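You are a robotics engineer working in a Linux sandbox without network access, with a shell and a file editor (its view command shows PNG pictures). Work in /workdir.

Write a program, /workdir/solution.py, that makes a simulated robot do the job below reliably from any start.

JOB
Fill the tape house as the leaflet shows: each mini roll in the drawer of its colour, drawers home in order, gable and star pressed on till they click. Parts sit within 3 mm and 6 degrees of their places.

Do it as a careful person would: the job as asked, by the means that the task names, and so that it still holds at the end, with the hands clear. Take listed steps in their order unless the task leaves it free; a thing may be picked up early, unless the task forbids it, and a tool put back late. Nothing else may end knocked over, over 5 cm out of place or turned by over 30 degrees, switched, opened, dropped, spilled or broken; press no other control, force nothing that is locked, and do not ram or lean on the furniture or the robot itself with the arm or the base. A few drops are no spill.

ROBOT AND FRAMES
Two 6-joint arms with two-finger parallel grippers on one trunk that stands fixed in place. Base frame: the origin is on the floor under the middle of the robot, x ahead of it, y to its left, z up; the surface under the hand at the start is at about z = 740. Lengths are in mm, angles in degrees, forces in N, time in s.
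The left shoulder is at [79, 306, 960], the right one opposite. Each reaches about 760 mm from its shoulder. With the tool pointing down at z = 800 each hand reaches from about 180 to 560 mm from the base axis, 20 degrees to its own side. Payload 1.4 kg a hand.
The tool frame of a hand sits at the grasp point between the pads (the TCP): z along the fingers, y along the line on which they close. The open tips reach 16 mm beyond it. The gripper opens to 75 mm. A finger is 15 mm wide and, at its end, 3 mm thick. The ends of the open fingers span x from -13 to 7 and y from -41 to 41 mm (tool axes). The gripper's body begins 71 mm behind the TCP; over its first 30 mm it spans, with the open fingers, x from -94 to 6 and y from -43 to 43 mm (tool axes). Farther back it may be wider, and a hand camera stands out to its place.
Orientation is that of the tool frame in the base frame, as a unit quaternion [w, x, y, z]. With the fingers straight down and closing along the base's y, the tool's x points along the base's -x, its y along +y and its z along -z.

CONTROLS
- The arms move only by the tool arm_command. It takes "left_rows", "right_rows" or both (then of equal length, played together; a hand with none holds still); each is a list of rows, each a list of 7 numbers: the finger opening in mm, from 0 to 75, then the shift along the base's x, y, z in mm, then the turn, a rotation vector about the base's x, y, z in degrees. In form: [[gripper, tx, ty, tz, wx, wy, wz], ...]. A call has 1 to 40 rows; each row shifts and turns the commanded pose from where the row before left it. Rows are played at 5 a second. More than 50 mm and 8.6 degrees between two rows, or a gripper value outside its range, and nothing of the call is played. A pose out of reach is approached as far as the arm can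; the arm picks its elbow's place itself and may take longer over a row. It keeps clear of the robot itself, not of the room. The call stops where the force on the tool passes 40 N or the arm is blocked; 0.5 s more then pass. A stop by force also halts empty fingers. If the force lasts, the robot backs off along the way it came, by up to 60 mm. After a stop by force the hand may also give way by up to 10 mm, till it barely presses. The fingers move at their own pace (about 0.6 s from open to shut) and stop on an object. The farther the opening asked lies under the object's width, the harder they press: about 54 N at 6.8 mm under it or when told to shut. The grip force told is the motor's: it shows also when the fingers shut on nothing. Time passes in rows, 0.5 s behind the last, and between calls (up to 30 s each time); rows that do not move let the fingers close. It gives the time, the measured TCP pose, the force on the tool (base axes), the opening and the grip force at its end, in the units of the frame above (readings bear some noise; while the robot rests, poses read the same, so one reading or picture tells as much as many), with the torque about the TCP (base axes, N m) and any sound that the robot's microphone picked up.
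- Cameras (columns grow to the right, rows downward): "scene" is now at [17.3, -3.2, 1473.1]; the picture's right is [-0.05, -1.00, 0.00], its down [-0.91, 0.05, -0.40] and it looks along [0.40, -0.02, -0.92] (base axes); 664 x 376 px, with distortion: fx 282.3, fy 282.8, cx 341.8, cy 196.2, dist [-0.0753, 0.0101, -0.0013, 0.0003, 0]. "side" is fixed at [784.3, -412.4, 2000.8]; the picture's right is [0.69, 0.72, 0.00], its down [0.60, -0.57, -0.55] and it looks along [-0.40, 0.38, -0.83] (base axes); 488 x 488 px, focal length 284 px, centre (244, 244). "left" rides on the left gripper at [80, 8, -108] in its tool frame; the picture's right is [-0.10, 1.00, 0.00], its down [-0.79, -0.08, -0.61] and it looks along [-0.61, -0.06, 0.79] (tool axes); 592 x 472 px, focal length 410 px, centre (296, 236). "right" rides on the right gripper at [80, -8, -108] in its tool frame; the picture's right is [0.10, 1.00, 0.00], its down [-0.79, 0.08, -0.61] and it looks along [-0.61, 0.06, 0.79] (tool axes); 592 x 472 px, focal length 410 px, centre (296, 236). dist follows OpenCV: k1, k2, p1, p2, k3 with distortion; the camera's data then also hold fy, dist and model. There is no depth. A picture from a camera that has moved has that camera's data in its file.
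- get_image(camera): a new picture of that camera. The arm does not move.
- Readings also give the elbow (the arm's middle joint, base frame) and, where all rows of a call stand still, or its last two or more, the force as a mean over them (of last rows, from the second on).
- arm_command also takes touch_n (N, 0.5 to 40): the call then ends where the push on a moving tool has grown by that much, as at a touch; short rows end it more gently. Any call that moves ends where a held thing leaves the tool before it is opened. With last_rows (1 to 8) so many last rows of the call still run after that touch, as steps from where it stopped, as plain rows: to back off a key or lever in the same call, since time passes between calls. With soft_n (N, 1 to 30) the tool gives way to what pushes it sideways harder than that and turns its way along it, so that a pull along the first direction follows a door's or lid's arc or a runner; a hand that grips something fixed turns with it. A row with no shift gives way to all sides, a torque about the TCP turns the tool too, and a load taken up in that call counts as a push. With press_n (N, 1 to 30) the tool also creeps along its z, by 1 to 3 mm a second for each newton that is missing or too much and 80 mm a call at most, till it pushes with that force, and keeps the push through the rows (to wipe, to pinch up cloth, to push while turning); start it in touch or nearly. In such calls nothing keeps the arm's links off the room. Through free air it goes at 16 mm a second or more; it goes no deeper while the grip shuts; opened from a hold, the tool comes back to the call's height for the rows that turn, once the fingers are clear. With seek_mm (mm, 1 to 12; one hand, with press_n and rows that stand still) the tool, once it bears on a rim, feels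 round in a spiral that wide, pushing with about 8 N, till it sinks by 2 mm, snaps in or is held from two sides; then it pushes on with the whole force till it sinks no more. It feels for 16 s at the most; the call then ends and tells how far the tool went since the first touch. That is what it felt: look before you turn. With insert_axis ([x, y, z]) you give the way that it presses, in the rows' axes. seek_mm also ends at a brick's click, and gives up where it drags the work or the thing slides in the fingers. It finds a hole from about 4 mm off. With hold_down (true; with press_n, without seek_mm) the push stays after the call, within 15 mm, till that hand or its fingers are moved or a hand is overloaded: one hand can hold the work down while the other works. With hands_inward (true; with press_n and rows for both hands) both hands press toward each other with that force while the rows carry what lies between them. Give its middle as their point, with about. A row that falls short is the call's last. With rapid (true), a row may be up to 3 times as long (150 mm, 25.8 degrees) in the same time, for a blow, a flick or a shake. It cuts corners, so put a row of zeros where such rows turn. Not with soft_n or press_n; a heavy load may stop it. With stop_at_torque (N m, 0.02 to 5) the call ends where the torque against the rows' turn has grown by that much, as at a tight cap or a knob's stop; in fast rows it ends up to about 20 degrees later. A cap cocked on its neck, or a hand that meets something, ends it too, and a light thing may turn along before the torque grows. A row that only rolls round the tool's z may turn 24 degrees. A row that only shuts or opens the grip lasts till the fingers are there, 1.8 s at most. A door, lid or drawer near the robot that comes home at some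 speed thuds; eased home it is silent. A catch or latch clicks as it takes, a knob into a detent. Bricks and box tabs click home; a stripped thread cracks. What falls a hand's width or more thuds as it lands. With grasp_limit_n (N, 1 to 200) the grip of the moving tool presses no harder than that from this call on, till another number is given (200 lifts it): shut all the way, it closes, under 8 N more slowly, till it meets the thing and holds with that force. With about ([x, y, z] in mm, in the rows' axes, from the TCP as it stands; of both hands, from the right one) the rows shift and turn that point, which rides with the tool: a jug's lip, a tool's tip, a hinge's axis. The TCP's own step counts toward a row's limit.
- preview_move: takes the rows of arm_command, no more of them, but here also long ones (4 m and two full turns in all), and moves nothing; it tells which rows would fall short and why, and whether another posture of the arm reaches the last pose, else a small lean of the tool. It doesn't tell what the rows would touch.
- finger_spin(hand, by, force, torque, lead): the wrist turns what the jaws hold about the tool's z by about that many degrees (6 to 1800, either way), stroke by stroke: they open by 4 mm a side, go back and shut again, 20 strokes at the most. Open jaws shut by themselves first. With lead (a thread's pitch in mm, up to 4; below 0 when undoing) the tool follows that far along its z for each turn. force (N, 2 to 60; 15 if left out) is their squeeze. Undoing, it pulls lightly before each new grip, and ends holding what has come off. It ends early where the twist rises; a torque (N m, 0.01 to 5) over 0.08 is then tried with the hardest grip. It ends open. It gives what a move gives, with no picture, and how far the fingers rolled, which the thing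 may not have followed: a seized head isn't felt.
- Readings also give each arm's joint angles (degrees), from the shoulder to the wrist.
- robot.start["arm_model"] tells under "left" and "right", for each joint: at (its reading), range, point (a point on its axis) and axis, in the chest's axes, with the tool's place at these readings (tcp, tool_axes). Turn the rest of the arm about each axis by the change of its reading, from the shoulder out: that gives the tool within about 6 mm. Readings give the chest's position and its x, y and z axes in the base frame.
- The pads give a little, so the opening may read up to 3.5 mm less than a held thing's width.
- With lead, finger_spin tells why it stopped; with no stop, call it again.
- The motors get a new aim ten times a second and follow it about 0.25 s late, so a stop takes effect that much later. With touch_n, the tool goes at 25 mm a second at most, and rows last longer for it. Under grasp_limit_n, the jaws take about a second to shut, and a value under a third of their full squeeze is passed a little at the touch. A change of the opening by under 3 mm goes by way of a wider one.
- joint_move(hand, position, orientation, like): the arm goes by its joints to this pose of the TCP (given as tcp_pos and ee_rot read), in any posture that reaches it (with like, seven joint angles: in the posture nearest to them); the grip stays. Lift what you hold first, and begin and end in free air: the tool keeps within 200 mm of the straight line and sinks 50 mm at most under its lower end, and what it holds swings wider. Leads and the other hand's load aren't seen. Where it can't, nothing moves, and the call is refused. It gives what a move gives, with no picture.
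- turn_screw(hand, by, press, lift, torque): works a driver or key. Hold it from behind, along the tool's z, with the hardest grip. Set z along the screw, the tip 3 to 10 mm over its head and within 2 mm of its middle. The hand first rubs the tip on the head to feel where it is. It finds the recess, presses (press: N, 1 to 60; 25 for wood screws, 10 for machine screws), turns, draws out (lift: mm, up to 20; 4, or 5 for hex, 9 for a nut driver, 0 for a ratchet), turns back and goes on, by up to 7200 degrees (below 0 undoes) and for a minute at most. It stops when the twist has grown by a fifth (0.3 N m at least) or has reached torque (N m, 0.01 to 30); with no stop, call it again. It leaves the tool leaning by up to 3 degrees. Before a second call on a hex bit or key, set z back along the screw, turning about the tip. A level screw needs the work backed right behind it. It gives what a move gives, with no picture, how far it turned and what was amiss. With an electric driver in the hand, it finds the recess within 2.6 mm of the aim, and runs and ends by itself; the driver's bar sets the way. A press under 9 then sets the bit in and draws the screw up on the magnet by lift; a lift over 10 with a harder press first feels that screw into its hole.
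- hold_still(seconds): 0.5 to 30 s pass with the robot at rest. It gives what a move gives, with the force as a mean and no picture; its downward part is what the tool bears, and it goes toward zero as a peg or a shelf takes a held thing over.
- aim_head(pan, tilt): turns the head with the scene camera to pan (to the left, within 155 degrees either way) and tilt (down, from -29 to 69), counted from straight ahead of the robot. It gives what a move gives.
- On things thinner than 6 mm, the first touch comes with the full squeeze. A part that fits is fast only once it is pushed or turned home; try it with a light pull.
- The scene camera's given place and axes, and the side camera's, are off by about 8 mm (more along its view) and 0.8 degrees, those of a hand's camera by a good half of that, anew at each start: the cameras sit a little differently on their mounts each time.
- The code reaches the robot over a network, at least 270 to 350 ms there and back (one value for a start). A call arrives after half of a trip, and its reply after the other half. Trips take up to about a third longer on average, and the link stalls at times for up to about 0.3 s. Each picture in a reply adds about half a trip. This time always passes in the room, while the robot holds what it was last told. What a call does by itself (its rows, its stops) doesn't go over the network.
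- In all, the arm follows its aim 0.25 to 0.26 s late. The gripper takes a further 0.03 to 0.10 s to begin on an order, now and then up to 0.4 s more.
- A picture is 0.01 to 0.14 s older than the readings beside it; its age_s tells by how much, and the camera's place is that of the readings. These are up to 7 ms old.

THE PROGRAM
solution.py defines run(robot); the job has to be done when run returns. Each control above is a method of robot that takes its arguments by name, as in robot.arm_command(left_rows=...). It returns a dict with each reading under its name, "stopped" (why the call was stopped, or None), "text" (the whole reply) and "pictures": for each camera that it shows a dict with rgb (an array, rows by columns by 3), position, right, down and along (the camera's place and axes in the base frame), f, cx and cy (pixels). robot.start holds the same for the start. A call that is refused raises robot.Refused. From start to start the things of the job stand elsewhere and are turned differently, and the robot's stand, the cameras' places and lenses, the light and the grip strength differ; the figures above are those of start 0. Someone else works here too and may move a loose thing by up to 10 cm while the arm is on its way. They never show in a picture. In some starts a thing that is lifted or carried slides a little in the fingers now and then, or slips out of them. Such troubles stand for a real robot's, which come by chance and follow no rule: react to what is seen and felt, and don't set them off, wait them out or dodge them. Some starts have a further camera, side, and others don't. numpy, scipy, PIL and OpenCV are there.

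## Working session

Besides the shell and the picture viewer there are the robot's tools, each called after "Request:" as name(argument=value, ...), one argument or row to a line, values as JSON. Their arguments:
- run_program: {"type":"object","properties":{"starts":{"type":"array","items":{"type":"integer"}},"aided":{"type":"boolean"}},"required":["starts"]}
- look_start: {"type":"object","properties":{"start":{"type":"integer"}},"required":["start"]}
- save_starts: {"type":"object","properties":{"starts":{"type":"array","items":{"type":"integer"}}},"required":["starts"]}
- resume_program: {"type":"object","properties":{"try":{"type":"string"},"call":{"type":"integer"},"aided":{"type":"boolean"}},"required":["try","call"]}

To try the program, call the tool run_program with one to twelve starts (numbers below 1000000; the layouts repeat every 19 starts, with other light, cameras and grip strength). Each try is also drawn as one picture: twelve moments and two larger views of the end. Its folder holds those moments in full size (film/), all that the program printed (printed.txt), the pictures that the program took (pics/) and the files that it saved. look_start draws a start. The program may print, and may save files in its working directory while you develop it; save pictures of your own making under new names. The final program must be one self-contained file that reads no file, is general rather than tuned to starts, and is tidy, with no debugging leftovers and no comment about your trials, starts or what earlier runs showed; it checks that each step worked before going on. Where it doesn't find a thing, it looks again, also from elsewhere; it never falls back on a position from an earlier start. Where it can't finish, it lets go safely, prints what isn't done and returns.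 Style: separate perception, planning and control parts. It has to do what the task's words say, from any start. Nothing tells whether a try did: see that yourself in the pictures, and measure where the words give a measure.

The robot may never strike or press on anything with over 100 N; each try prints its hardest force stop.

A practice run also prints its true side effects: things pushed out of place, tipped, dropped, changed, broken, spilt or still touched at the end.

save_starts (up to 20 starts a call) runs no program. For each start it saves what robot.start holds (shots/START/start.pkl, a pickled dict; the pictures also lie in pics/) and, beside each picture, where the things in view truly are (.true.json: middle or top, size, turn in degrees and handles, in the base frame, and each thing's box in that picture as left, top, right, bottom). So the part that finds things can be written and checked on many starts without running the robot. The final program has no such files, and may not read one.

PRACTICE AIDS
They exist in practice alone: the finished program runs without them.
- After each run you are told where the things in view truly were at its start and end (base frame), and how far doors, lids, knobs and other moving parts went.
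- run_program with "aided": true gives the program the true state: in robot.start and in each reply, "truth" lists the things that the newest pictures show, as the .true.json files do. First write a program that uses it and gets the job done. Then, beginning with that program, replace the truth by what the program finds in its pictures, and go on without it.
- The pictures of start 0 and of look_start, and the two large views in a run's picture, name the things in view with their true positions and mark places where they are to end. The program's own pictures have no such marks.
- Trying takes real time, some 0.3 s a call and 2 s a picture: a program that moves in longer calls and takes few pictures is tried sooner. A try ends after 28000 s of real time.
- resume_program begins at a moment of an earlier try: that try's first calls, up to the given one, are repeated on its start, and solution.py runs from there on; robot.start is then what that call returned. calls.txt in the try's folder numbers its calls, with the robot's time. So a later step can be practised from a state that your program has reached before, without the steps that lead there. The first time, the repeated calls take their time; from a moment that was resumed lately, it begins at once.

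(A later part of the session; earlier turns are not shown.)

```bash
cd /workdir/dev/src; cat 50_world.py
```

```text
# =============================================================================
# Perception: the things on the table, followed from picture to picture
# =============================================================================

LEAST_SUPPORT = {ROLL: 0.52, DRAWER: 0.46, HOUSE: 0.48, FULL_HOLDER: 0.5, FULL_BLOCK: 0.4, LEAFLET: 0.75,
                 HOLDER: 0.4, BLOCK: 0.4, GABLE: 0.4, STAR: 0.4}
LIFTED = (ROLL, DRAWER, GABLE, STAR)
LOST = 5  # A thing that has been missed so often is looked for.
TABLE_SPOTS = box(np.arange(215, 830, 25), np.arange(-725, 726, 25), [TABLE + 12])


class View:
    """A picture, the arm that took it, and the things that have been recognised in it."""

    def __init__(self, world, arm, picture, leniency):
        self.world, self.arm, self.picture, self.leniency = world, arm, picture, leniency
        self.found = []

    def hands(self):
        back = inverse(self.arm.camera)
        return [part for arm in self.world.arms for part in hand_parts(back @ arm.pose, arm.opening)]

    def screens(self, but=()):
        back = inverse(self.arm.camera)
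        return self.hands() + [(thing.shape, back @ thing.pose) for thing in self.world.things
                               if thing not in but and not thing.missed]

    def guess(self, thing):
        return inverse(self.arm.camera) @ thing.pose

    def rates(self, thing):
        """A thing's step in its own frame, as the camera sees it, for a unit of each unknown."""
        return step_map(inverse(thing.pose)) @ (thing.rates() - self.arm.rates() - self.arm.mount_rates())

    def doubt(self, thing):
        return self.world.estimate.doubt(self.rates(thing))

    def measurement(self, thing, sighting):
        rates, miss, noise = sighting.measurement(self.guess(thing))
        return rates @ self.rates(thing), miss, noise

    def coverage(self, thing):
        """About how many pixels of a thing's edges lie in the picture."""
        points = carry(self.guess(thing), thing.shape.points[::3])
        inside = self.picture.sees(points, ()) & (points[:, 2] < SIGHT + 100)
        return thing.shape.solids.radius * (inside * self.picture.focal / points[:, 2]).mean()

    def white(self):
        """The tint of the table, which is nearly grey."""
        points = carry(inverse(self.arm.camera), TABLE_SPOTS)
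        points = points[self.picture.sees(points, self.screens())]
        colours = self.picture.at(self.picture.rgb, self.picture.pixels(points)) if len(points) else np.zeros((0, 3))
        colours = colours[colours.max(axis=1) < 250]
        return np.median(-np.diff(np.log(colours + 8.0)), axis=0) if len(colours) > 10 else np.zeros(2)

    def tint(self, sighting):
        colour = sighting.colour()
        return None if colour is None else -np.diff(colour) - self.white

    def allowance(self, sighting):
        """How much support a small part may lack, the more if its colour is too full for wood or for the table."""
        tint = self.tint(sighting) if sighting.shape in SMALL else None
        return 0.0 if tint is None else np.clip(np.linalg.norm(tint) - 0.45, self.leniency, 0.14)


class World:
    """Keeps the list of things, and brings it up to date with each picture."""

    def __init__(self):
        self.estimate = Estimate()
        self.arms, self.things, self.spare_slots = [], [], []
        self.unseen = np.ones(len(TABLE_SPOTS))
        self.rims = {}

    def create(self, shape):
        slot = self.spare_slots.pop() if self.spare_slots else self.estimate.add(np.zeros(6), np.zeros(6))
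        self.things.append(Thing(shape, self.estimate, slot))
        return self.things[-1]

    def remove(self, thing):
        for borne in self.borne_by(thing):
            self.remove(borne)
        self.things.remove(thing)
        self.spare_slots.append(thing.slot)

    def borne_by(self, bearer):
        return [thing for thing in self.things if thing.bearer is bearer]

    def family(self, thing):
        """A thing and all that it bears."""
        return [thing, *(member for borne in self.borne_by(thing) for member in self.family(borne))]

    def shows(self, thing):
        """Whether the last picture showed a thing, or else the part that stands in it."""
        return any(member.sighting for member in (self.family(thing) if thing.shape in (HOLDER, BLOCK) else [thing]))

    def sought_as(self, thing):
        """The shape by which a thing is found anew."""
        full = [shape for shape, (stand, _, _) in STANDS.items() if stand is thing.shape]
        return full[0] if full and self.borne_by(thing) else thing.shape

    def of(self, shape):
        return [thing for thing in self.things if thing.shape is shape]

    def observe(self, arm, picture, wanted=(), leniency=0.0):
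        """Follows the known things in a picture, and searches it for missed things and for the wanted shapes."""
        view = View(self, arm, picture, leniency)
        arm.forget_wander()
        for thing in self.things:
            thing.sighting = None
        sizes = {thing: view.coverage(thing) * (0.3 if thing.shape in SMALL and thing.root.shape is HOUSE else 1)
                 for thing in self.things}
        for thing in sorted(self.things, key=sizes.get, reverse=True):
            if sizes[thing] > 3:
                self.follow(view, thing)
        missed = [self.sought_as(thing) for thing in self.things if thing.missed and not thing.bearer]
        for shape in FINDERS:
            if shape in (*wanted, *missed):
                self.discover(view, shape)
        if wanted and not any(thing.name for thing in self.things):
            self.note_rim(view)
        if wanted:
            points = carry(inverse(arm.camera), TABLE_SPOTS)
            self.unseen *= 1 - 0.8 * plainness(points) * covered(picture, points, view.screens())
        for thing in list(self.things):
            doubtful = thing.missed >= min(3, thing.seen) or self.inside_rims(thing.pose[:3, 3]) < 0
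            if thing in self.things and doubtful and not (thing.name or thing.bearer):
                self.remove(thing)
        return view

    def note_rim(self, view):
        side = view.arm.chain.side
        rim = find_rim(view.picture, view.arm.camera, view.picture.silhouettes(view.hands(), 12), side)
        if rim[0] > max(4.0, 0.7 * self.rims.get(side, [0])[0]):
            self.rims[side] = rim

    def inside_rims(self, points):
        """How far points are from the table's sides, beyond which there may be walls."""
        ways = [side * (offset + slant * points[..., 0] - points[..., 1])
                for side, (_, offset, slant) in self.rims.items()]
        return np.min(ways + [np.full(points.shape[:-1], 1000.0)], axis=0)

    def calibrate(self, arm, picture):
        """Learns how the camera sits on its mount, from where the empty fingers show."""
        shape = joined(*((FINGERS[side], shift(y=side * arm.opening / 2)) for side in FINGERS))
        rates = -step_map(inverse(arm.pose)) @ arm.mount_rates()
        guess = inverse(arm.mount)
        sighting = Sighting(picture, shape, guess, self.estimate.doubt(rates), ())
        if sighting.support > 0.4:
            own, miss, noise = sighting.measurement(guess)
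            self.estimate.absorb(own @ rates, miss, noise)
        return sighting.support > 0.4

    def follow(self, view, thing):
        shape = self.sought_as(thing)
        guess, doubt = view.guess(thing), view.doubt(thing)
        screens = view.screens(but=self.family(thing) if shape in STANDS else [thing])
        if np.trace(doubt[:2, :2]) > 14.0 ** 2:
            return
        sighting = Sighting(view.picture, shape, guess, doubt, screens)
        if sighting.share < 0.18 and len(sighting.shown) < (30 if thing.bearer else 70):
            return
        least, held = LEAST_SUPPORT[shape], thing.root in self.arms
        plain = (sighting.share > 0.45 or len(sighting.shown) > 150) and sighting.distance < 0.85 * SIGHT
        if (plain or held) and sighting.support < least + 0.15:
            leeway = thing.apparent(thing.play) + (0, 0, 2.5 * (thing.root is thing), 0, 0, 0)
            second = Sighting(view.picture, shape, guess, doubt + np.diag(leeway ** 2), screens)
            if second.support > least and (second.support > sighting.support + 0.1
                                           or second.balance > sighting.balance + 0.25):
                sighting = second
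                thing.loosen(thing.play)
        if thing.bearer in self.arms and thing.shape in LIFTED and sighting.support < thing.last_support - 0.08:
            sighting = self.slipped_sighting(view, thing, sighting)
        lopsided = sighting.balance < 0.4 * least and (thing.shape in SMALL or sighting.support < least + 0.05)
        stowed = shape is DRAWER and thing.root.shape is HOUSE
        allowance = max((0.12 + thing.faintness) * (plain or held), 0.18 * stowed, view.allowance(sighting))
        if sighting.support < least - allowance or lopsided:
            thing.missed += plain
            return
        if thing.shape is HOUSE and not thing.name:
            twin = Sighting(view.picture, HOUSE, FINDERS[HOUSE].twins(sighting.pose)[1], doubt, screens)
            thing.side_votes[::2] += [one.support * one.evidence for one in (sighting, twin)]
            if thing.side_votes[2] > 1.1 * thing.side_votes[0]:
                return self.remove(thing)
        if self.estimate.surprise(*view.measurement(thing, sighting)) > 30:
            if not plain and not held:
                return
            self.estimate.loosen(view.arm.slot[ArmModel.WANDER], 2 * ArmModel.WANDER_SPREAD)
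            thing.loosen(thing.play / 4 + floating(0.3, 0.3) * bool(thing.bearer))
        self.accept(view, thing, sighting)

    @staticmethod
    def slipped_sighting(view, thing, sighting):
        """Tries whether a held thing has slid down or swung between the pads, and seats it anew if so."""
        swings = shift(z=10.0) @ turn("y", np.outer((1, -1), (12.0, 24.0, 36.0, 48.0, 60.0)).ravel()) @ shift(z=-10.0)
        seats = [*(thing.place @ shift(z=np.array([-8.0, -16.0, -24.0]))), *(swings @ thing.place)]
        spread = view.doubt(thing) + np.diag(thing.apparent(thing.play) ** 2)
        hand, screens = inverse(view.arm.camera) @ thing.bearer.pose, view.screens(but=view.world.family(thing))
        tries = [Sighting(view.picture, thing.shape, hand @ seat, spread, screens) for seat in seats]
        solid = view.world.of(HOUSE) * (thing.shape is DRAWER)

        def believable(one):
            now, then = (carry(view.arm.camera @ fit.pose, thing.shape.solids.centre)[2] for fit in (sighting, one))
            return (then < now - 4.0 and one.evidence > 0.6 * sighting.evidence
                    and one.balance > max(0.25, sighting.balance)
                    and not any(overlapping(thing.shape, view.arm.camera @ one.pose, other) for other in solid))

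        best = max(filter(believable, tries), key=lambda one: one.support + one.balance, default=sighting)
        if best.support < max(sighting.support + 0.12, LEAST_SUPPORT[thing.shape] + 0.02):
            return sighting
        thing.put(thing.bearer, inverse(hand) @ best.pose, thing.play, thing.play)
        return best

    def accept(self, view, thing, sighting):
        self.estimate.absorb(*view.measurement(thing, sighting))
        thing.sighting, thing.seen, thing.missed = sighting, thing.seen + 1, 0
        thing.last_support = sighting.support
        view.found.append(thing)
        if thing.bearer or thing.shape not in SMALL:
            return
        tint = view.tint(sighting)
        if tint is not None and sighting.share > 0.4:
            thing.tints.append(tint)
        if thing.shape is DRAWER:
            thing.side_votes += sighting.knob_votes()
            thing.spin(90 * thing.side_votes.argmax())

    def discover(self, view, shape):
        finder, picture = FINDERS[shape], view.picture
        hidden = picture.silhouettes(view.hands(), 12)
        hidden |= picture.silhouettes([(thing.shape, view.guess(thing)) for thing in view.found], 2)
        back = inverse(view.arm.camera)
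        for candidate in back @ np.reshape(finder.candidates(picture, view.arm.camera, hidden), (-1, 4, 4)):
            place = self.on_table(view.arm.camera, candidate, finder)
            there = view.found + self.of(LEAFLET) * (shape is HOUSE)
            if self.inside_rims(place[:3, 3]) < 0 or any(overlapping(shape, place, other) for other in there):
                continue
            thing = self.create(shape)
            sighting = self.first_sighting(view, thing, place, finder)
            if sighting is None:
                self.remove(thing)
                continue
            self.accept(view, thing, sighting)
            if shape in STANDS:
                thing.shape, part, seat = STANDS[shape]
                view.found.append(self.create(part))
                view.found[-1].put(thing, seat, floating(0.3, 0.3), floating(0.5, 1.0))
            self.identify(view, thing)
            if shape not in SMALL:
                break

    @staticmethod
    def on_table(camera, seen, finder):
        """The pose on the table that shows its outline where a pose in the camera's frame does."""
        place = camera @ seen @ finder.middle
        ray = carry(place, (0, 0, finder.level)) - camera[:3, 3]
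        spot = camera[:3, 3] + ray * (TABLE + finder.level - camera[2, 3]) / ray[2]
        return upright(*spot[:2], TABLE, yaw_of(place)) @ inverse(finder.middle)

    def first_sighting(self, view, thing, place, finder):
        """Fits a newly created thing near a candidate's place; None unless it plainly is there."""
        shape, tries = thing.shape, []
        screens = view.hands() + [(other.shape, view.guess(other)) for other in self.things if other is not thing
                                  and not other.missed and (other in view.found or other.shape is not shape)]
        loose = sliding(150.0, 0.0 if shape is ROLL else 0.5 * finder.yaws[1])
        known = next((other for other in self.things if other.name and self.sought_as(other) is shape), None)
        heading = yaw_of(known.pose) if known else 0.0
        twins = sorted(finder.twins(place), key=lambda twin: abs(wrap(yaw_of(twin) - heading)))
        either_way = shape is HOUSE and (not known or known.missed > LOST + 2 and not self.borne_by(known))
        for twin in twins[:1 + either_way]:
            thing.put(None, twin, loose)
            doubt, guess = view.doubt(thing), view.guess(thing)
            middle = finder.middle @ shift(z=finder.level)
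            ray = (guess @ middle)[:3, 3] @ guess[:3, :3]
            across = np.linalg.svd(ray[None])[2][1:] @ step_map(inverse(middle))[:3]
            noise = ((2.0 if shape is FULL_HOLDER else 0.8) * finder.cell) ** 2 * np.eye(2)
            doubt -= doubt @ across.T @ np.linalg.solve(across @ doubt @ across.T + noise, across @ doubt)
            tries.append((Sighting(view.picture, shape, guess, doubt, screens), twin))
        sighting, twin = max(tries, key=lambda one: one[0].support * one[0].evidence)
        least = LEAST_SUPPORT[shape] + 0.7 * max(0.0, 0.55 - sighting.share) - view.allowance(sighting)
        least -= 0.07 * bool(shape is HOUSE and self.of(LEAFLET))  # Only the leaflet's pictures resemble the house.
        if sighting.support < least or sighting.balance < 0.7 * least or sighting.share < 0.3:
            return None
        thing.put(None, self.on_table(view.arm.camera, sighting.pose, finder), loose * (1, 1, 1, 1, 1, 3))
        return sighting if self.estimate.surprise(*view.measurement(thing, sighting)) < 25 else None

    def identify(self, view, new):
        """If a discovered thing is one that is already listed, that one takes its place."""
        others = sorted((thing for thing in self.of(new.shape) if thing is not new),
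                        key=lambda thing: gap(thing.pose, new.pose))
        old = next((thing for thing in others if thing.colour == new.colour
                    or gap(thing.pose, new.pose) < 22 and not thing.bearer), None)
        if old is None and (new.colour or new.shape not in SMALL) and not any(thing.name for thing in others):
            return
        if old and old not in view.found and old.root not in self.arms:
            same = self.merge(old, new)
            moved = gap(old.pose, new.pose) < 130 and (old.missed or not old.bearer)
            if same or moved or old.missed >= LOST or not old.name:
                old.slot, new.slot = new.slot, old.slot
                old.bearer, old.seat, old.play, old.side_votes = None, new.seat, new.play, new.side_votes
                old.sighting, old.seen, old.missed = new.sighting, old.seen * same + 1, 0
                old.tints, old.lapses = old.tints * same + new.tints, old.lapses * same
                view.found.append(old)
        self.remove(new)
        view.found[:] = [thing for thing in view.found if thing in self.things]

    def merge(self, old, new):
        """Takes two things as standing at the same place, if that is believable."""
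        rates = (step_map(pose(-new.pose[:3, 3])) @ (new.rates() - old.rates()))[:2]
        measurement = rates, (old.pose - new.pose)[:2, 3], 1.5 ** 2 * np.eye(2)
        if old.bearer or self.estimate.surprise(*measurement) > 16:
            return False
        self.estimate.absorb(*measurement)
        new.side_votes += np.roll(old.side_votes, -round((yaw_of(new.pose) - yaw_of(old.pose)) / 90))
        if new.shape is DRAWER:
            new.spin(90 * new.side_votes.argmax())
        return True

    def coloured(self, shape):
        """The surest thing of a shape for each colour that has been found."""
        return {thing.colour: thing for thing in sorted(self.of(shape), key=lambda thing: thing.seen)}


def plainness(points):
    """How well small things can be made out at points in a camera's frame, from 0 to 1."""
    return (2.0 - points[..., 2] / (0.5 * SIGHT)).clip(0, 1)


def covered(picture, points, screens):
    """Which spots on the table a picture shows, with some room around them."""
    pixels = picture.pixels(points)
    margin = 30 * picture.focal / points[:, 2:].clip(20)
    inside = ((pixels > margin) & (pixels < picture.size - margin)).all(axis=1)
    return inside & picture.sees(points, screens)


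def overlapping(shape, place, thing):
    """Whether a shape could not stand at a place, as a thing is there."""
    return thing.shape.bulk.distance(carry(inverse(thing.pose) @ place, shape.skin)).min() < -5.0
```

```bash
cd /workdir/dev/src; cat 75_skills.py
```

```text
# =============================================================================
# Control: taking, carrying and sliding things, guided by the hand's camera
# =============================================================================

def misfit(a, b, lever=40.0):
    """How far apart two poses are, with their turn counted at a lever's length."""
    step = to_step(inverse(a) @ b)
    return np.linalg.norm(np.r_[step[:3], lever * np.radians(step[3:])])


def watch(arm, *things, witness=None):
    """Takes a picture in which the things have to show, and a second one if they do not. A witness looks too."""
    for _ in range(2):
        unseen = things
        for viewer in filter(None, (arm, witness)):
            viewer.look()
            unseen = [thing for thing in unseen if not arm.world.shows(thing)]
        if not unseen:
            return
        for thing in unseen:
            thing.loosen(thing.play)
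    lost = unseen[0] if unseen[0].shape is ROLL or isinstance(unseen[0].root, Arm) else unseen[0].root
    lost.missed += LOST
    lost.lapses += not isinstance(lost.bearer, Thing)
    raise Trouble(f"the {unseen[0]} does not show where it should")


def settle(arm, goal, things, tolerance, tries=3, lever=15.0, witness=None):
    """Looks and corrects till the tool is at a goal, which is a function of the estimate."""
    planned = goal()
    for left in range(tries, -1, -1):
        watch(arm, *things, witness=witness)
        if misfit(planned, goal()) > 25:
            raise Trouble(f"the {things[0]} has moved")
        spot = arm.load.place if arm.load else shift(z=10.0)
        miss = misfit(arm.pose @ spot, goal() @ spot, lever)
        if miss < tolerance * (1 + (tries - left) / 9) or not left:
            return miss
        if miss > 6.0:
            arm.straight(goal(), speed=30.0)
        else:
            arm.nudge(goal(), spot[:3, 3], lever)


def reach(arm, thing, grasp):
    """Brings the hand down to a grasp."""
    def tool(height=0.0):
        return shift(z=height) @ thing.pose @ grasp.landing

    def aim(height, tolerance, tries):
        try:
            settle(arm, lambda: tool(height), [thing], tolerance, tries)
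        except Trouble:
            arm.mishaps.append(tool())
            if height < grasp.lift:
                rise(arm, grasp.lift)
            raise

    arm.travel(tool(grasp.lift), grip=grasp.opening)
    aim(grasp.lift, 5.0 if grasp.width > 10 else 1.5, 3)
    thing.root.first_pose = thing.root.home
    arm.straight(tool(), speed=45.0)
    if grasp.width and thing.shape is not HOUSE and not Space(arm.world, arm, [thing]).blind(arm.pose[None])[0]:
        aim(0.0, 2.0, 1)


def clasp(arm, thing, grasp):
    """Shuts the fingers on a thing, which lines it up between the pads."""
    along_pads = to_step(inverse(arm.pose) @ thing.pose @ grasp.landing) * (1, 0, 1, 0, 1, 0)
    if grasp.pull:
        drawn = thing.pose @ shift(-grasp.pull) @ inverse(thing.pose) @ arm.pose
        arm.set_grip(45.0, grasp_limit_n=25.0)
        arm.move(arm.solve(between(arm.pose, drawn, 7)[1:]), np.linspace(41.0, 17.0, 7), touching=True)
    if thing.shape is DRAWER and arm.world.borne_by(thing):  # A jolt would shift the roll.
        arm.set_grip(0.0, grasp_limit_n=4.0)
    arm.set_grip(0.0, grasp_limit_n=25.0 if thing.shape in SMALL else 50.0)
    if not max(0.7, grasp.width - 5.0) < arm.opening < grasp.width + 2.5:
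        arm.set_grip(grasp.opening)
        arm.mishaps.append(arm.pose)
        thing.root.missed = LOST
        raise Trouble(f"the fingers did not close on the {thing} as they should")
    closing = np.abs(grasp.seat[:3, 1])
    play = np.r_[3.0 - 2.6 * closing, 0.7 + 3.0 * closing]
    thing.put(arm, from_step(along_pads) @ inverse(grasp.seat), play / 3, play)
    arm.load, arm.grasp = thing, grasp


def release(arm, opening):
    """Opens the fingers, and returns the pose in which they leave their load."""
    place = arm.load.pose
    arm.set_grip(min(MAX_OPENING, opening))
    arm.load.put_on_table(place, sliding(2.0, 2.0))
    arm.load = None
    return place


def check_load(arm):
    """Shuts the fingers once more, and notes if their load has slipped out."""
    arm.set_grip(0.0)
    if arm.opening < arm.grasp.width - 6.0:
        arm.load.put_on_table(arm.load.pose, sliding(30.0, 30.0))
        arm.load.missed, arm.load = LOST, None


def rise(arm, height, speed=60.0):
    arm.straight(shift(z=height) @ arm.pose, speed=speed)


def pick(arm, thing, grasp, height=12.0):
    """Takes a thing and lifts it. If it slides in the fingers and stays behind, it is let go again."""
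    reach(arm, thing, grasp)
    stand, seat = thing.bearer, thing.place
    clasp(arm, thing, grasp)
    low, level = arm.pose, thing.pose[2, 3]
    with contextlib.suppress(Trouble):
        rise(arm, height, speed=40.0)
    if arm.opening > grasp.width - 6.0:
        if not Space(arm.world, arm).blind(arm.pose[None])[0]:
            watch(arm, thing)
        lifted = thing.pose[2, 3] - level
        if (arm.pose - low)[2, 3] - lifted < 0.65 * height:
            return rise(arm, height - lifted) if stand and lifted < PEG + 5.0 else None
        arm.straight(shift(z=-lifted) @ arm.pose, speed=20.0, touching=True)
    release(arm, grasp.opening)
    if stand:
        thing.put(stand, seat, floating(0.5, 1.0), floating(0.5, 1.0))
    rise(arm, grasp.lift)
    raise Trouble(f"the {thing} slips in the fingers")


def askew(arm):
    """Whether the load has moved far in the fingers, or cannot be made out there."""
    return arm.load.missed > 1 or misfit(arm.load.place, inverse(arm.grasp.seat)) > 11.0


def set_down(arm, goal):
    """Carries the load to a pose on the table, and lets it go there."""
    thing, grasp = arm.load, arm.grasp

    def tool(height):
        if not askew(arm):
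            return shift(z=height) @ goal @ inverse(thing.place)
        (landing,), (cost,) = landings(arm.world, arm, goal[None])
        return shift(z=height) @ required(landing if np.isfinite(cost) else None, f"set the {thing} down there")

    arm.travel(tool(38.0 if thing.missed > 1 else 13.0))
    arm.look()
    arm.straight(tool(-0.5), speed=30.0, touching=True)
    release(arm, grasp.opening)
    rise(arm, grasp.lift)
    watch(arm, thing)


def lay_down(arm):
    """Lowers the load straight down to the table, and lets it go."""
    height = skin_of([arm.load], np.eye(4))[:, 2].min() - TABLE
    with contextlib.suppress(Trouble):
        arm.straight(shift(z=-height) @ arm.pose, speed=20.0, touching=True)
    release(arm, arm.grasp.opening)
    rise(arm, arm.grasp.lift)


def carry_out(thing, move):
    pick(move.arm, thing, move.grasp)
    set_down(move.arm, move.goal)


def slide(thing, move):
    """Slides a thing over the table, in a grip or before the shut fingers."""
    arm, grasp = move.arm, move.grasp
    reach(arm, thing, grasp)
    _, tools = course(thing, move)
    if grasp.width:
        clasp(arm, thing, grasp)
        try:
            arm.follow(shift(z=3.0 * (thing.shape in SMALL)) @ tools, speed=70.0, touching=True)
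        finally:
            release(arm, grasp.opening)
        thing.loosen(sliding(4.0, 8.0) * (thing.shape in SMALL))
    else:
        thing.put_on_table(move.goal, sliding(20.0, 15.0))
        thing.missed = LOST
        climb = 3.0 * (thing.shape is ROLL) * np.linspace(0, 1, len(tools)) ** 0.5  # Bearing down would upend a roll.
        arm.follow(shift(z=climb) @ tools, speed=40.0, touching=True)
    rise(arm, grasp.lift)
    if grasp.width:
        watch(arm, thing)
    else:
        arm.look()
        find(arm.world, thing)


# =============================================================================
# Control: rolls into drawers, drawers into cubbies
# =============================================================================

def leave_in(drawer, roll):
    """Notes that a roll has been left at its aim in a drawer, where it has yet to be seen."""
    roll.put(drawer, ROLL_AIM @ ROLL_SEAT, IN_DRAWER, IN_DRAWER)
    roll.missed = LOST
    drawer.loosen(sliding(0.5, 0.5))


def drop_in(arm, drawer, yaw):
    """Lets the held roll go at a drawer's rim, turned by a yaw in the drawer's frame. Lower, it could tip the drawer."""
    roll = arm.load

    def tool(height):
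        return shift(z=height) @ drawer.pose @ OVER_RIM @ turn("z", yaw) @ inverse(roll.place)

    arm.travel(tool(12.0))
    watch(arm, drawer, roll)
    arm.straight(tool(0.0), speed=25.0)
    if settle(arm, lambda: tool(0.0), [drawer, roll], 1.15, tries=9, lever=8.0) > 3.0:
        raise Trouble(f"the {roll} does not come over its drawer")
    release(arm, 50.0)
    leave_in(drawer, roll)
    rise(arm, 10.0)
    with contextlib.suppress(Trouble):  # A roll that does not show may lean on the rim. Centring lays it flat.
        watch(arm, drawer, roll)


def centre(arm, roll, seat, drawn):
    """Draws a roll to its aim with a fingertip in its core."""
    drawer = roll.bearer

    def tool(height):
        return shift(z=height) @ drawer.pose @ seat

    arm.travel(tool(18.0), grip=0.0)
    settle(arm, lambda: tool(18.0), [drawer], 3.5, lever=0.0)
    arm.straight(tool(0.0), speed=25.0)
    settle(arm, lambda: tool(0.0), [drawer], 1.5, tries=2, lever=0.0)
    leave_in(drawer, roll)
    arm.nudge(drawer.pose @ drawn, np.array([0.0, 0.0, 14.0]), 5.0)
    arm.straight(tool(24.0), speed=40.0)
    watch(arm, drawer, roll)


class Entry:
    """Leads a held drawer into its cubby: one corner first, then along the wall and the floor that it meets.

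    The house slides at a light touch, so the drawer is not pushed on before it is seen to be in line. The wall is the
    one on the arm's own side; bearing on the other one would cant the soft wrist.
    """

    def __init__(self, arm, house):
        self.arm, self.house, self.side = arm, house, arm.chain.side
        self.drawer, self.cubby = arm.load, CUBBIES[arm.load.name]

    def tool(self, stage):
        if askew(self.arm):
            raise Trouble(f"the {self.drawer} has moved in the fingers")
        return self.house.pose @ entering(self.cubby, self.side, *stage) @ inverse(self.drawer.place)

    def corner(self):
        """The leading corner's depth in the cubby, and the room at the cubby's mouth from the wall and the floor."""
        place = inverse(self.house.pose @ self.cubby) @ self.drawer.pose
        corner = carry(place, (24, 24 * self.side, 0))
        depth = corner[0] + 24.3
        _, y, z = corner - depth * place[:3, 0]
        return depth, (24.75 - self.side * y, z - 0.3)

    def feel(self, *stages):
        self.arm.straight(*map(self.tool, stages), speed=20.0, touching=stages[-1] != NOSED_IN)
        self.house.loosen(sliding(1.0, 0.5))
        watch(self.arm, self.house, self.drawer)
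        return self.corner()

    def lodge(self):
        """Puts the corner in, and moves it to the wall before the floor, whose friction would hold it back."""
        depth, rooms = self.feel(NOSED_IN)
        for wall in (-2.0, -3.5, -5.0):
            if depth < 1.0 or min(rooms) < -1.8 or max(rooms) < 1.2:
                break
            depth, rooms = self.feel((NOSED_IN[0], 1.0, wall, 3.0), (NOSED_IN[0], 1.0, wall, wall / 2))
        return depth > 1.0 and min(rooms) > -1.8 and max(rooms) < 1.6

    def back_out(self):
        self.arm.straight(shift(-max(0.0, 12.0 + self.corner()[0])) @ self.arm.pose, speed=25.0, touching=True)

    def approach(self):
        self.arm.travel(self.tool(BEFORE_CUBBY))
        settle(self.arm, lambda: self.tool(BEFORE_CUBBY), [self.house, self.drawer], 5.0)

    def lead_in(self):
        arm, things = self.arm, [self.house, self.drawer]
        for _ in range(4):
            arm.straight(self.tool(POISED), speed=25.0)
            settle(arm, lambda: self.tool(POISED), things, 1.6)
            if self.lodge() and all(self.feel(*stages)[0] > stages[-1][0] - 6.0 for stages in glides(self.cubby)):
                return
            self.back_out()
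            watch(arm, *things)
        raise Trouble(f"the {self.drawer} catches on the house")

    def run(self):
        try:
            self.lead_in()
        except Trouble:
            self.back_out()
            raise
        seat = self.cubby @ shift(self.corner()[0] - 48.3, 0.0, 0.5)
        release(self.arm, 60.0)
        self.drawer.put(self.house, seat, IN_CUBBY, IN_CUBBY)


IN_CUBBY = np.array([2.5, 0.5, 0.25, 0.2, 0.3, 1.0])
IN_DRAWER = np.array([2.3, 2.3, 0.3, 0.3, 0.3, 0.0])


def sticking_out(drawer):
    return -(inverse(CUBBIES[drawer.name]) @ drawer.place)[0, 3]


def push_home(arm, house, drawer):
    """Pushes a drawer's front, to either side of its knob, till it is seen to be flush with the house."""
    cubby = CUBBIES[drawer.name]

    def tool(out):
        return house.pose @ cubby @ shift(-out) @ PUSHING_SEAT

    for past in (4.0, 6.0, 8.0):
        if misfit(arm.pose, tool(sticking_out(drawer))) > 40:
            arm.travel(tool(sticking_out(drawer) + 26.0), grip=PUSHING_OPENING)
        else:
            arm.straight(tool(sticking_out(drawer) + 16.0), speed=50.0)
            arm.set_grip(PUSHING_OPENING)
        watch(arm, house)
        arm.straight(tool(sticking_out(drawer) + 4.0), tool(-past), speed=25.0, touching=True)
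        drawer.put(house, cubby @ shift(z=0.5), IN_CUBBY, IN_CUBBY)
        house.loosen(sliding(1.5, 0.7))
        arm.straight(tool(14.0), speed=40.0, touching=True)
        arm.straight(tool(20.0), house.pose @ cubby @ CHECKING_SEATS[arm.chain.side], speed=120.0, grip=70.0)
        watch(arm, house, drawer)
        if sticking_out(drawer) < 1.8:
            return
    raise Trouble(f"the {drawer} does not go home")


# =============================================================================
# Control: pressing on the gable and the star
# =============================================================================

class Fitting:
    """Sinks a held part's pegs into their holes while the other hand's camera looks on, and presses till it clicks."""

    def __init__(self, arm, bearer, seat):
        self.arm, self.part, self.bearer, self.seat = arm, arm.load, bearer, seat
        self.witness = None
        self.things = [bearer, self.part]
        self.lever = 60.0 if self.part.shape is GABLE else 10.0

    def tool(self, height):
        return self.bearer.pose @ shift(z=height) @ self.seat @ inverse(self.part.place)

    def offset(self):
        return (inverse(self.bearer.pose @ self.seat) @ self.part.pose)[:3, 3]

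    def look(self):
        self.bearer.root.loosen(sliding(1.0, 0.5))
        self.part.loosen(self.part.play / 4)
        watch(self.arm, *self.things, witness=self.witness)

    def approach(self):
        arm, other = self.arm, self.arm.other
        arm.travel(self.tool(PEG + 18.0))
        target = pose(carry(self.bearer.pose @ self.seat, (0, 0, 10)))
        view = plan_witness(arm.world, other, target, arm, [self.tool(-10.0), arm.pose])
        if view is not None:
            with contextlib.suppress(NoWay):
                other.travel(view, grip=MAX_OPENING, alone=False)
                self.witness = other
        settle(arm, lambda: self.tool(PEG + 18.0), self.things, 5.0, witness=self.witness)
        arm.straight(self.tool(PEG + 3.0), speed=25.0)
        if settle(arm, lambda: self.tool(PEG + 3.0), self.things, 2.0, lever=self.lever, witness=self.witness) > 5:
            raise Trouble(f"the {self.part} does not come over its place")

    def wipe(self, count):
        """Slides the part over where its holes seem to be, and each time a little to another side of that."""
        over, aside = self.tool(self.offset()[2]), carry(turn("z", 137.5 * count), (min(0.2 * count, 1.2), 0, 0))
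        toward = (over @ self.part.place - self.part.pose)[:3, 3] + aside
        beyond = self.part.pose[:3, 3] + toward * (1 + 1.5 / np.linalg.norm(toward))
        self.arm.wipe(pose(beyond - (over @ self.part.place)[:3, 3]) @ over, self.part.pose[:3, 3], 2.0)

    def sink(self):
        forces = [5.0, 10.0, 15.0, 20.0, 28.0]
        self.arm.straight(self.tool(PEG - 5.0), speed=15.0, touching=True)
        for count in range(16):
            if self.arm.clicked:
                return
            self.look()
            sunk = self.offset()[2] < PEG - 2.5
            if sunk and forces and np.linalg.norm(self.offset()[:2]) < 4.5:
                self.arm.press(self.tool(0.0), self.part.pose[:3, 3], forces.pop(0))
            elif not sunk and count < 11:
                self.wipe(count)
            else:
                break
        raise Trouble(f"the {self.part} does not click home")

    def run(self):
        arm = self.arm
        self.approach()
        arm.clicked = False
        try:
            self.sink()
        except Trouble:
            if not arm.clicked:
                rise(arm, PEG + 14.0 - self.offset()[2], speed=20.0)
                raise
        release(arm, arm.grasp.opening)
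        self.part.put(self.bearer, self.seat, floating(0.5, 0.5), floating(1.0, 1.0))
        rise(arm, arm.grasp.lift)
```

```bash
cd /workdir/dev/src; cat 80_survey.py 85_job.py
```

```text
# =============================================================================
# The job: finding the kit
# =============================================================================

LARGE = ((LEAFLET, LEAFLET), (FULL_HOLDER, HOLDER), (FULL_BLOCK, BLOCK), (HOUSE, HOUSE))


def missing_shapes(world):
    """The shapes of which not all things have been found for certain."""
    small = [shape for shape in SMALL
             if sum(thing.seen > 1 for colour, thing in world.coloured(shape).items() if colour) < len(COLOURS)]
    return small + [shape for shape, part in LARGE
                    if not any(thing.seen > (shape is not LEAFLET) for thing in world.of(part))]


def first_looks(world, arm):
    """Calibrates an arm's camera, and looks for the table's rim and the leaflet from well above all things."""
    world.calibrate(arm, arm.picture())
    arm.set_grip(0.0)
    picture = arm.picture()
    world.calibrate(arm, picture)
    world.observe(arm, picture, missing_shapes(world))
    side = arm.chain.side
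    above = upright(*arm.chain.shoulder[:2], 990.0, -12.0 * side) @ shift(290.0)
    for yaw in (30.0, 50.0):
        if side not in world.rims:
            arm.travel(above @ pointing(side * yaw, 5.0), alone=False)
            arm.look(*missing_shapes(world))
    arm.travel(shift(60.0, -70.0 * side) @ above @ pointing(-8.0 * side, 28.0), alone=False)
    arm.look(*missing_shapes(world))


def spots_near(place, radius):
    return np.linalg.norm(TABLE_SPOTS[:, :2] - place[:2, 3], axis=1) < radius


def look_around(world, weights, wanted, count):
    """Takes the picture that shows most of the weighted table spots.

    As the count of a search's pictures grows, small parts may be fainter, and what was seen long ago is seen anew.
    """
    weights = weights * (world.inside_rims(TABLE_SPOTS) > 15)
    arm, tool, shown = best_view(world, weights, highest_only=not world.of(LEAFLET))
    world.unseen = (world.unseen * (1 - 0.4 * shown)) ** (0.9 if count > 8 else 1)
    with contextlib.suppress(NoWay):
        arm.travel(tool, alone=gap(arm.other.pose, tool) < 330)
        arm.look(*wanted, leniency=np.clip(0.012 * (count - 6), 0.0, 0.1))


def survey(world):
    """Looks over the table until the whole kit is known, and names its parts."""
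    for arm in world.arms:
        first_looks(world, arm)
    for count in range(48):
        if not missing_shapes(world):
            break
        unsure = sum(spots_near(thing.pose, 40) for thing in world.things if thing.seen < 2)
        weights = world.unseen / world.unseen.max()
        look_around(world, weights * (1 + 4 * unsure) + 40 * unsure * (count % 3 == 2), missing_shapes(world), count)
    else:
        raise Trouble("not all parts of the kit can be found")
    kit = {(shape, colour): thing for shape in SMALL for colour, thing in world.coloured(shape).items() if colour}
    for shape in (HOUSE, HOLDER, BLOCK, LEAFLET):
        kit[shape] = max(world.of(shape), key=lambda thing: thing.seen)
    kit.update({part.shape: part for stand in (HOLDER, BLOCK) for part in world.borne_by(kit[stand])})
    for key, thing in kit.items():
        thing.name = thing.colour or NOUNS[key]
    for thing in list(world.things):
        if not thing.name and not thing.bearer:
            world.remove(thing)
    return kit


def find(world, thing):
    """Looks for a thing that has gone missing, from where it was last seen outward."""
    world.unseen[:] = 1.0
    for count in range(14):
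        if not thing.missed:
            return
        near = sum(spots_near(thing.pose, radius) for radius in (45, 110, 110 + 25 * count ** 1.5))
        look_around(world, world.unseen * near ** 2, [world.sought_as(thing)], count)
    if thing.missed:
        raise Trouble(f"the {thing} cannot be found")
# =============================================================================
# The job
# =============================================================================

class Job:
    """The steps of the job. Each starts from the things as they are known, so each can be tried again."""

    def __init__(self, robot):
        self.world = World()
        self.arms = [Arm(robot, name, self.world) for name in ("left", "right")]
        self.kit = {}

    @property
    def house(self):
        return self.kit[HOUSE]

    def find_kit(self):
        self.kit = survey(self.world)
        self.house.first_pose = WORK_PLACE

    def work_zone(self):
        return WORK_ZONE, self.house.pose if astray(self.house.pose) < 30 else WORK_PLACE

    def in_work_zone(self, thing):
        return room_among([self.work_zone()], skin_of([thing], np.eye(4))[None])[0] < 0

    def clear(self, thing, shunned=()):
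        carry_out(thing, required(plan_clearing(self.world, thing, [self.work_zone(), *shunned]), f"move the {thing}"))

    def slide(self, thing, move):
        """Slides a thing, or else first lifts what is in its way."""
        for blocker in move.blockers:
            self.clear(blocker, [swept(self.world, thing, move, 40.0)])
        if not move.blockers:
            slide(thing, move)

    def bring_house(self):
        for _ in range(12):
            if astray(self.house.pose) < 22:
                return
            self.slide(self.house, required(plan_house_slide(self.world, self.house), "bring the house within reach"))
        raise Trouble("the house does not come within reach")

    def clear_work_zone(self, but=None):
        for thing in self.world.things:
            if thing.shape in SMALL and not thing.bearer and thing is not but and self.in_work_zone(thing):
                self.clear(thing)

    def fetch(self, thing):
        """Draws a small part nearer, and moves other things out of its way, till it can be taken."""
        for _ in range(14):
            if graspable(self.world, thing):
                return
            move = plan_fetching(self.world, thing)
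            if move:
                self.slide(thing, move)
            else:
                self.make_way(barriers(self.world, thing), f"get at the {thing}")
        raise Trouble(f"the {thing} does not come within reach")

    def make_way(self, options, purpose):
        """Moves the first of some things that can leave the zone that it bars."""
        for thing, way in options:
            if thing.shape in SMALL:
                return self.clear(thing, [way])
            move = plan_aside(self.world, thing, [way] if thing is self.house else [way, self.work_zone()])
            if move:
                return self.slide(thing, move)
        raise Trouble(f"there is no way to {purpose}")

    def bring_near(self, thing):
        if not handy(self.world, self.house, thing):
            self.fetch(thing)
            self.clear(thing)

    def gather(self):
        """Brings near, as far as it can, those small parts that could not be taken with the house at its work place."""
        parts = [thing for thing in self.world.things if thing.shape in SMALL]
        for thing in sorted(parts, key=lambda thing: remoteness(self.world, thing.pose[None])[0]):
            with contextlib.suppress(Trouble):
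                self.persist(self.bring_near, thing)

    def lay_out(self, *parts):
        """Gets the house to its work place, and some small parts to where they can be taken."""
        self.bring_house()
        for part in parts:
            if not part.bearer and not graspable(self.world, part):
                self.fetch(part)
                self.clear(part)
                self.bring_house()

    def fill(self, roll, drawer):
        world = self.world
        self.clear_work_zone(but=drawer)
        for _ in range(6):
            ready = plan_stowing(world, self.house, drawer)[0] < 60
            move = ready and plan_drop(world, roll, drawer)
            if move and (move.cost < 60 or at_station(self.house, drawer)):
                yaw = yaw_of(inverse(drawer.pose) @ move.goal)
                pick(move.arm, roll, move.grasp)
                return drop_in(move.arm, drawer, yaw)
            if ready and at_station(self.house, drawer):
                self.clear(roll)
            else:
                self.present(drawer)
        raise Trouble(f"the {roll} and its drawer do not come together")

    def centre(self, roll):
        for allowed in (1.35, 1.4, 1.5, 1.6, 1.8, 2.0, 2.3):
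            if centred(roll, allowed):
                return
            arm, seat, drawn = required(plan_centring(self.world, roll), f"centre the {roll}")
            centre(arm, roll, seat, drawn)

    def present(self, drawer):
        self.fetch(drawer)
        move = plan_station(self.world, self.house, drawer)
        if move:
            carry_out(drawer, move)
        else:
            self.clear(drawer)

    def take_to_cubby(self, roll, drawer):
        """Brings a filled drawer before its cubby. If its roll shifts on the way, it is set down and centred anew."""
        for allowed in (2.3, 2.6, math.inf):
            self.centre(roll)
            for _ in range(3):
                if plan_stowing(self.world, self.house, drawer)[0] > 60:
                    self.present(drawer)
            arm, origin = required(plan_stowing(self.world, self.house, drawer)[1], f"put the {drawer} in"), drawer.pose
            pick(arm, drawer, STOWING_GRASP)
            entry = Entry(arm, self.house)
            entry.approach()
            if np.linalg.norm(off_aim(roll)) < allowed:
                return entry
            set_down(arm, upright(*origin[:2, 3], TABLE, yaw_of(origin)))

    def stow(self, colour):
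        roll, drawer = self.kit[ROLL, colour], self.kit[DRAWER, colour]
        if drawer.bearer is not self.house:
            self.lay_out(roll, drawer)
            if roll.bearer is not drawer:
                self.fill(roll, drawer)
            self.take_to_cubby(roll, drawer).run()
        push_home(min(self.world.arms, key=lambda arm: gap(arm.pose, drawer.pose)), self.house, drawer)

    def take_from_stand(self, part, bearer):
        """Picks up the gable or the star with a grasp that can also put it on its bearer."""
        world = self.world
        for _ in range(8):
            move = plan_mounting(world, part, bearer)
            if move and move.cost < 110:
                break
            offering = plan_offering(world, part, bearer)
            making_room = offering or plan_making_room(world, self.house, part, bearer)
            if making_room is None:
                break
            self.slide(part.bearer if offering else self.house, making_room)
        move = required(move, f"take the {part}")
        pick(move.arm, part, move.grasp, PEG + 12.0)

    def mount(self, part_shape, bearer_shape):
        part, bearer = self.kit[part_shape], self.kit[bearer_shape]
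        if part.bearer is bearer:
            return
        if part.bearer is None:
            raise Trouble(f"the {part} has fallen")
        if part.bearer not in self.arms:
            self.take_from_stand(part, bearer)
        if mounting_cost(self.world, part, bearer) > 40:
            move = plan_making_room(self.world, self.house, part, bearer)
            if move:
                self.slide(self.house, move)
        Fitting(part.bearer, bearer, mounting_seats(part)[mounting_strains(part, bearer).argmin()]).run()

    def put_back(self, shape):
        world, stand, purpose = self.world, self.kit[shape], f"put the {NOUNS[shape]} back"
        for allowed in (1.0, 1.0, 1.25, 1.25, 1.25, 1.5, 1.5, 1.5):
            if out_of_place(stand.pose, stand.home) < allowed:
                return
            move = plan_return(world, stand)
            if move:
                self.slide(stand, move)
            elif out_of_place(stand.pose, stand.home) > 1.5:
                move = required(plan_return(world, stand, [self.house]), purpose)
                self.make_way([(self.house, swept(world, stand, move, 180.0))], purpose)
        raise Trouble(f"the {stand} does not go back to its place")

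    def inspect(self):
        """Looks at the finished house from either side, and pushes home any drawer that has crept out."""
        drawers = [self.kit[DRAWER, colour] for colour in COLOURS]
        parts = [*drawers, self.kit[GABLE], self.kit[STAR]]
        for part in parts:
            part.loosen(part.play)
        for arm in self.arms:
            arm.other.park()
            view = plan_witness(self.world, arm, self.house.pose @ shift(z=95.0), arm.other, [arm.other.pose])
            arm.travel(required(view, "see the house"), grip=MAX_OPENING)
            watch(arm, self.house)
            parts = [part for part in parts if not part.sighting]
        for drawer in drawers:
            if drawer in parts or sticking_out(drawer) > 2.2:
                self.stow(drawer.name)
        for part in parts:
            if part not in drawers:
                part.missed = LOST
                find(self.world, part)

    def withdraw(self):
        for arm in self.arms:
            arm.park()

    def recover(self):
        """Empties the hands of all but gable and star, and finds what is missed, so that any step can begin."""
        for arm in self.arms:
            if arm.load and arm.load.shape in (HOUSE, HOLDER, BLOCK):
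                release(arm, arm.grasp.opening)
                rise(arm, arm.grasp.lift)
            if arm.load:
                check_load(arm)
            if arm.load and arm.load.shape in SMALL:
                set_down(arm, required(plan_setting_down(self.world, arm), f"set the {arm.load} down"))
        for thing in self.kit.values():
            if thing.missed >= LOST and not thing.bearer and thing.shape in FINDERS and thing.shape is not LEAFLET:
                for roll in self.world.borne_by(thing) * (thing.shape is DRAWER):
                    leave_in(thing, roll)
                find(self.world, thing)
        for roll in self.world.of(ROLL):
            if roll.missed >= LOST and roll.root.shape is DRAWER:
                find(self.world, roll)

    def persist(self, step, *arguments):
        for left in range(TRIES, -1, -1):
            try:
                self.recover()
                return step(*arguments)
            except Trouble:
                if not left:
                    raise

    def give_up(self):
        """Sets down what the hands hold, and takes them out of the way."""
        for arm in self.arms:
            with contextlib.suppress(Trouble):
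                if arm.load:
                    set_down(arm, required(plan_setting_down(self.world, arm), f"set the {arm.load} down"))
            with contextlib.suppress(Trouble):
                if arm.load:
                    lay_down(arm)
                arm.park()

    def run(self):
        steps = {"finding the kit": [self.find_kit], "gathering the far parts": [self.gather],
                 **{f"the {colour} roll and drawer": [self.stow, colour] for colour in COLOURS},
                 "the gable": [self.mount, GABLE, HOUSE], "putting the gable's rest back": [self.put_back, HOLDER],
                 "the star": [self.mount, STAR, GABLE], "putting the star's block back": [self.put_back, BLOCK],
                 "the last check": [self.inspect], "taking the hands away": [self.withdraw]}
        for name, (step, *arguments) in list(steps.items()):
            try:
                self.persist(step, *arguments)
                del steps[name]
            except Exception as error:
                print(f"Could not finish {name}, as {error}.")
                if step != self.put_back:
                    self.give_up()
                    break
        print(f"Not done: {'; '.join(steps)}." if steps else "The tape house is filled, and gable and star have clicked.")


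TRIES = 8


def run(robot):
    Job(robot).run()
```

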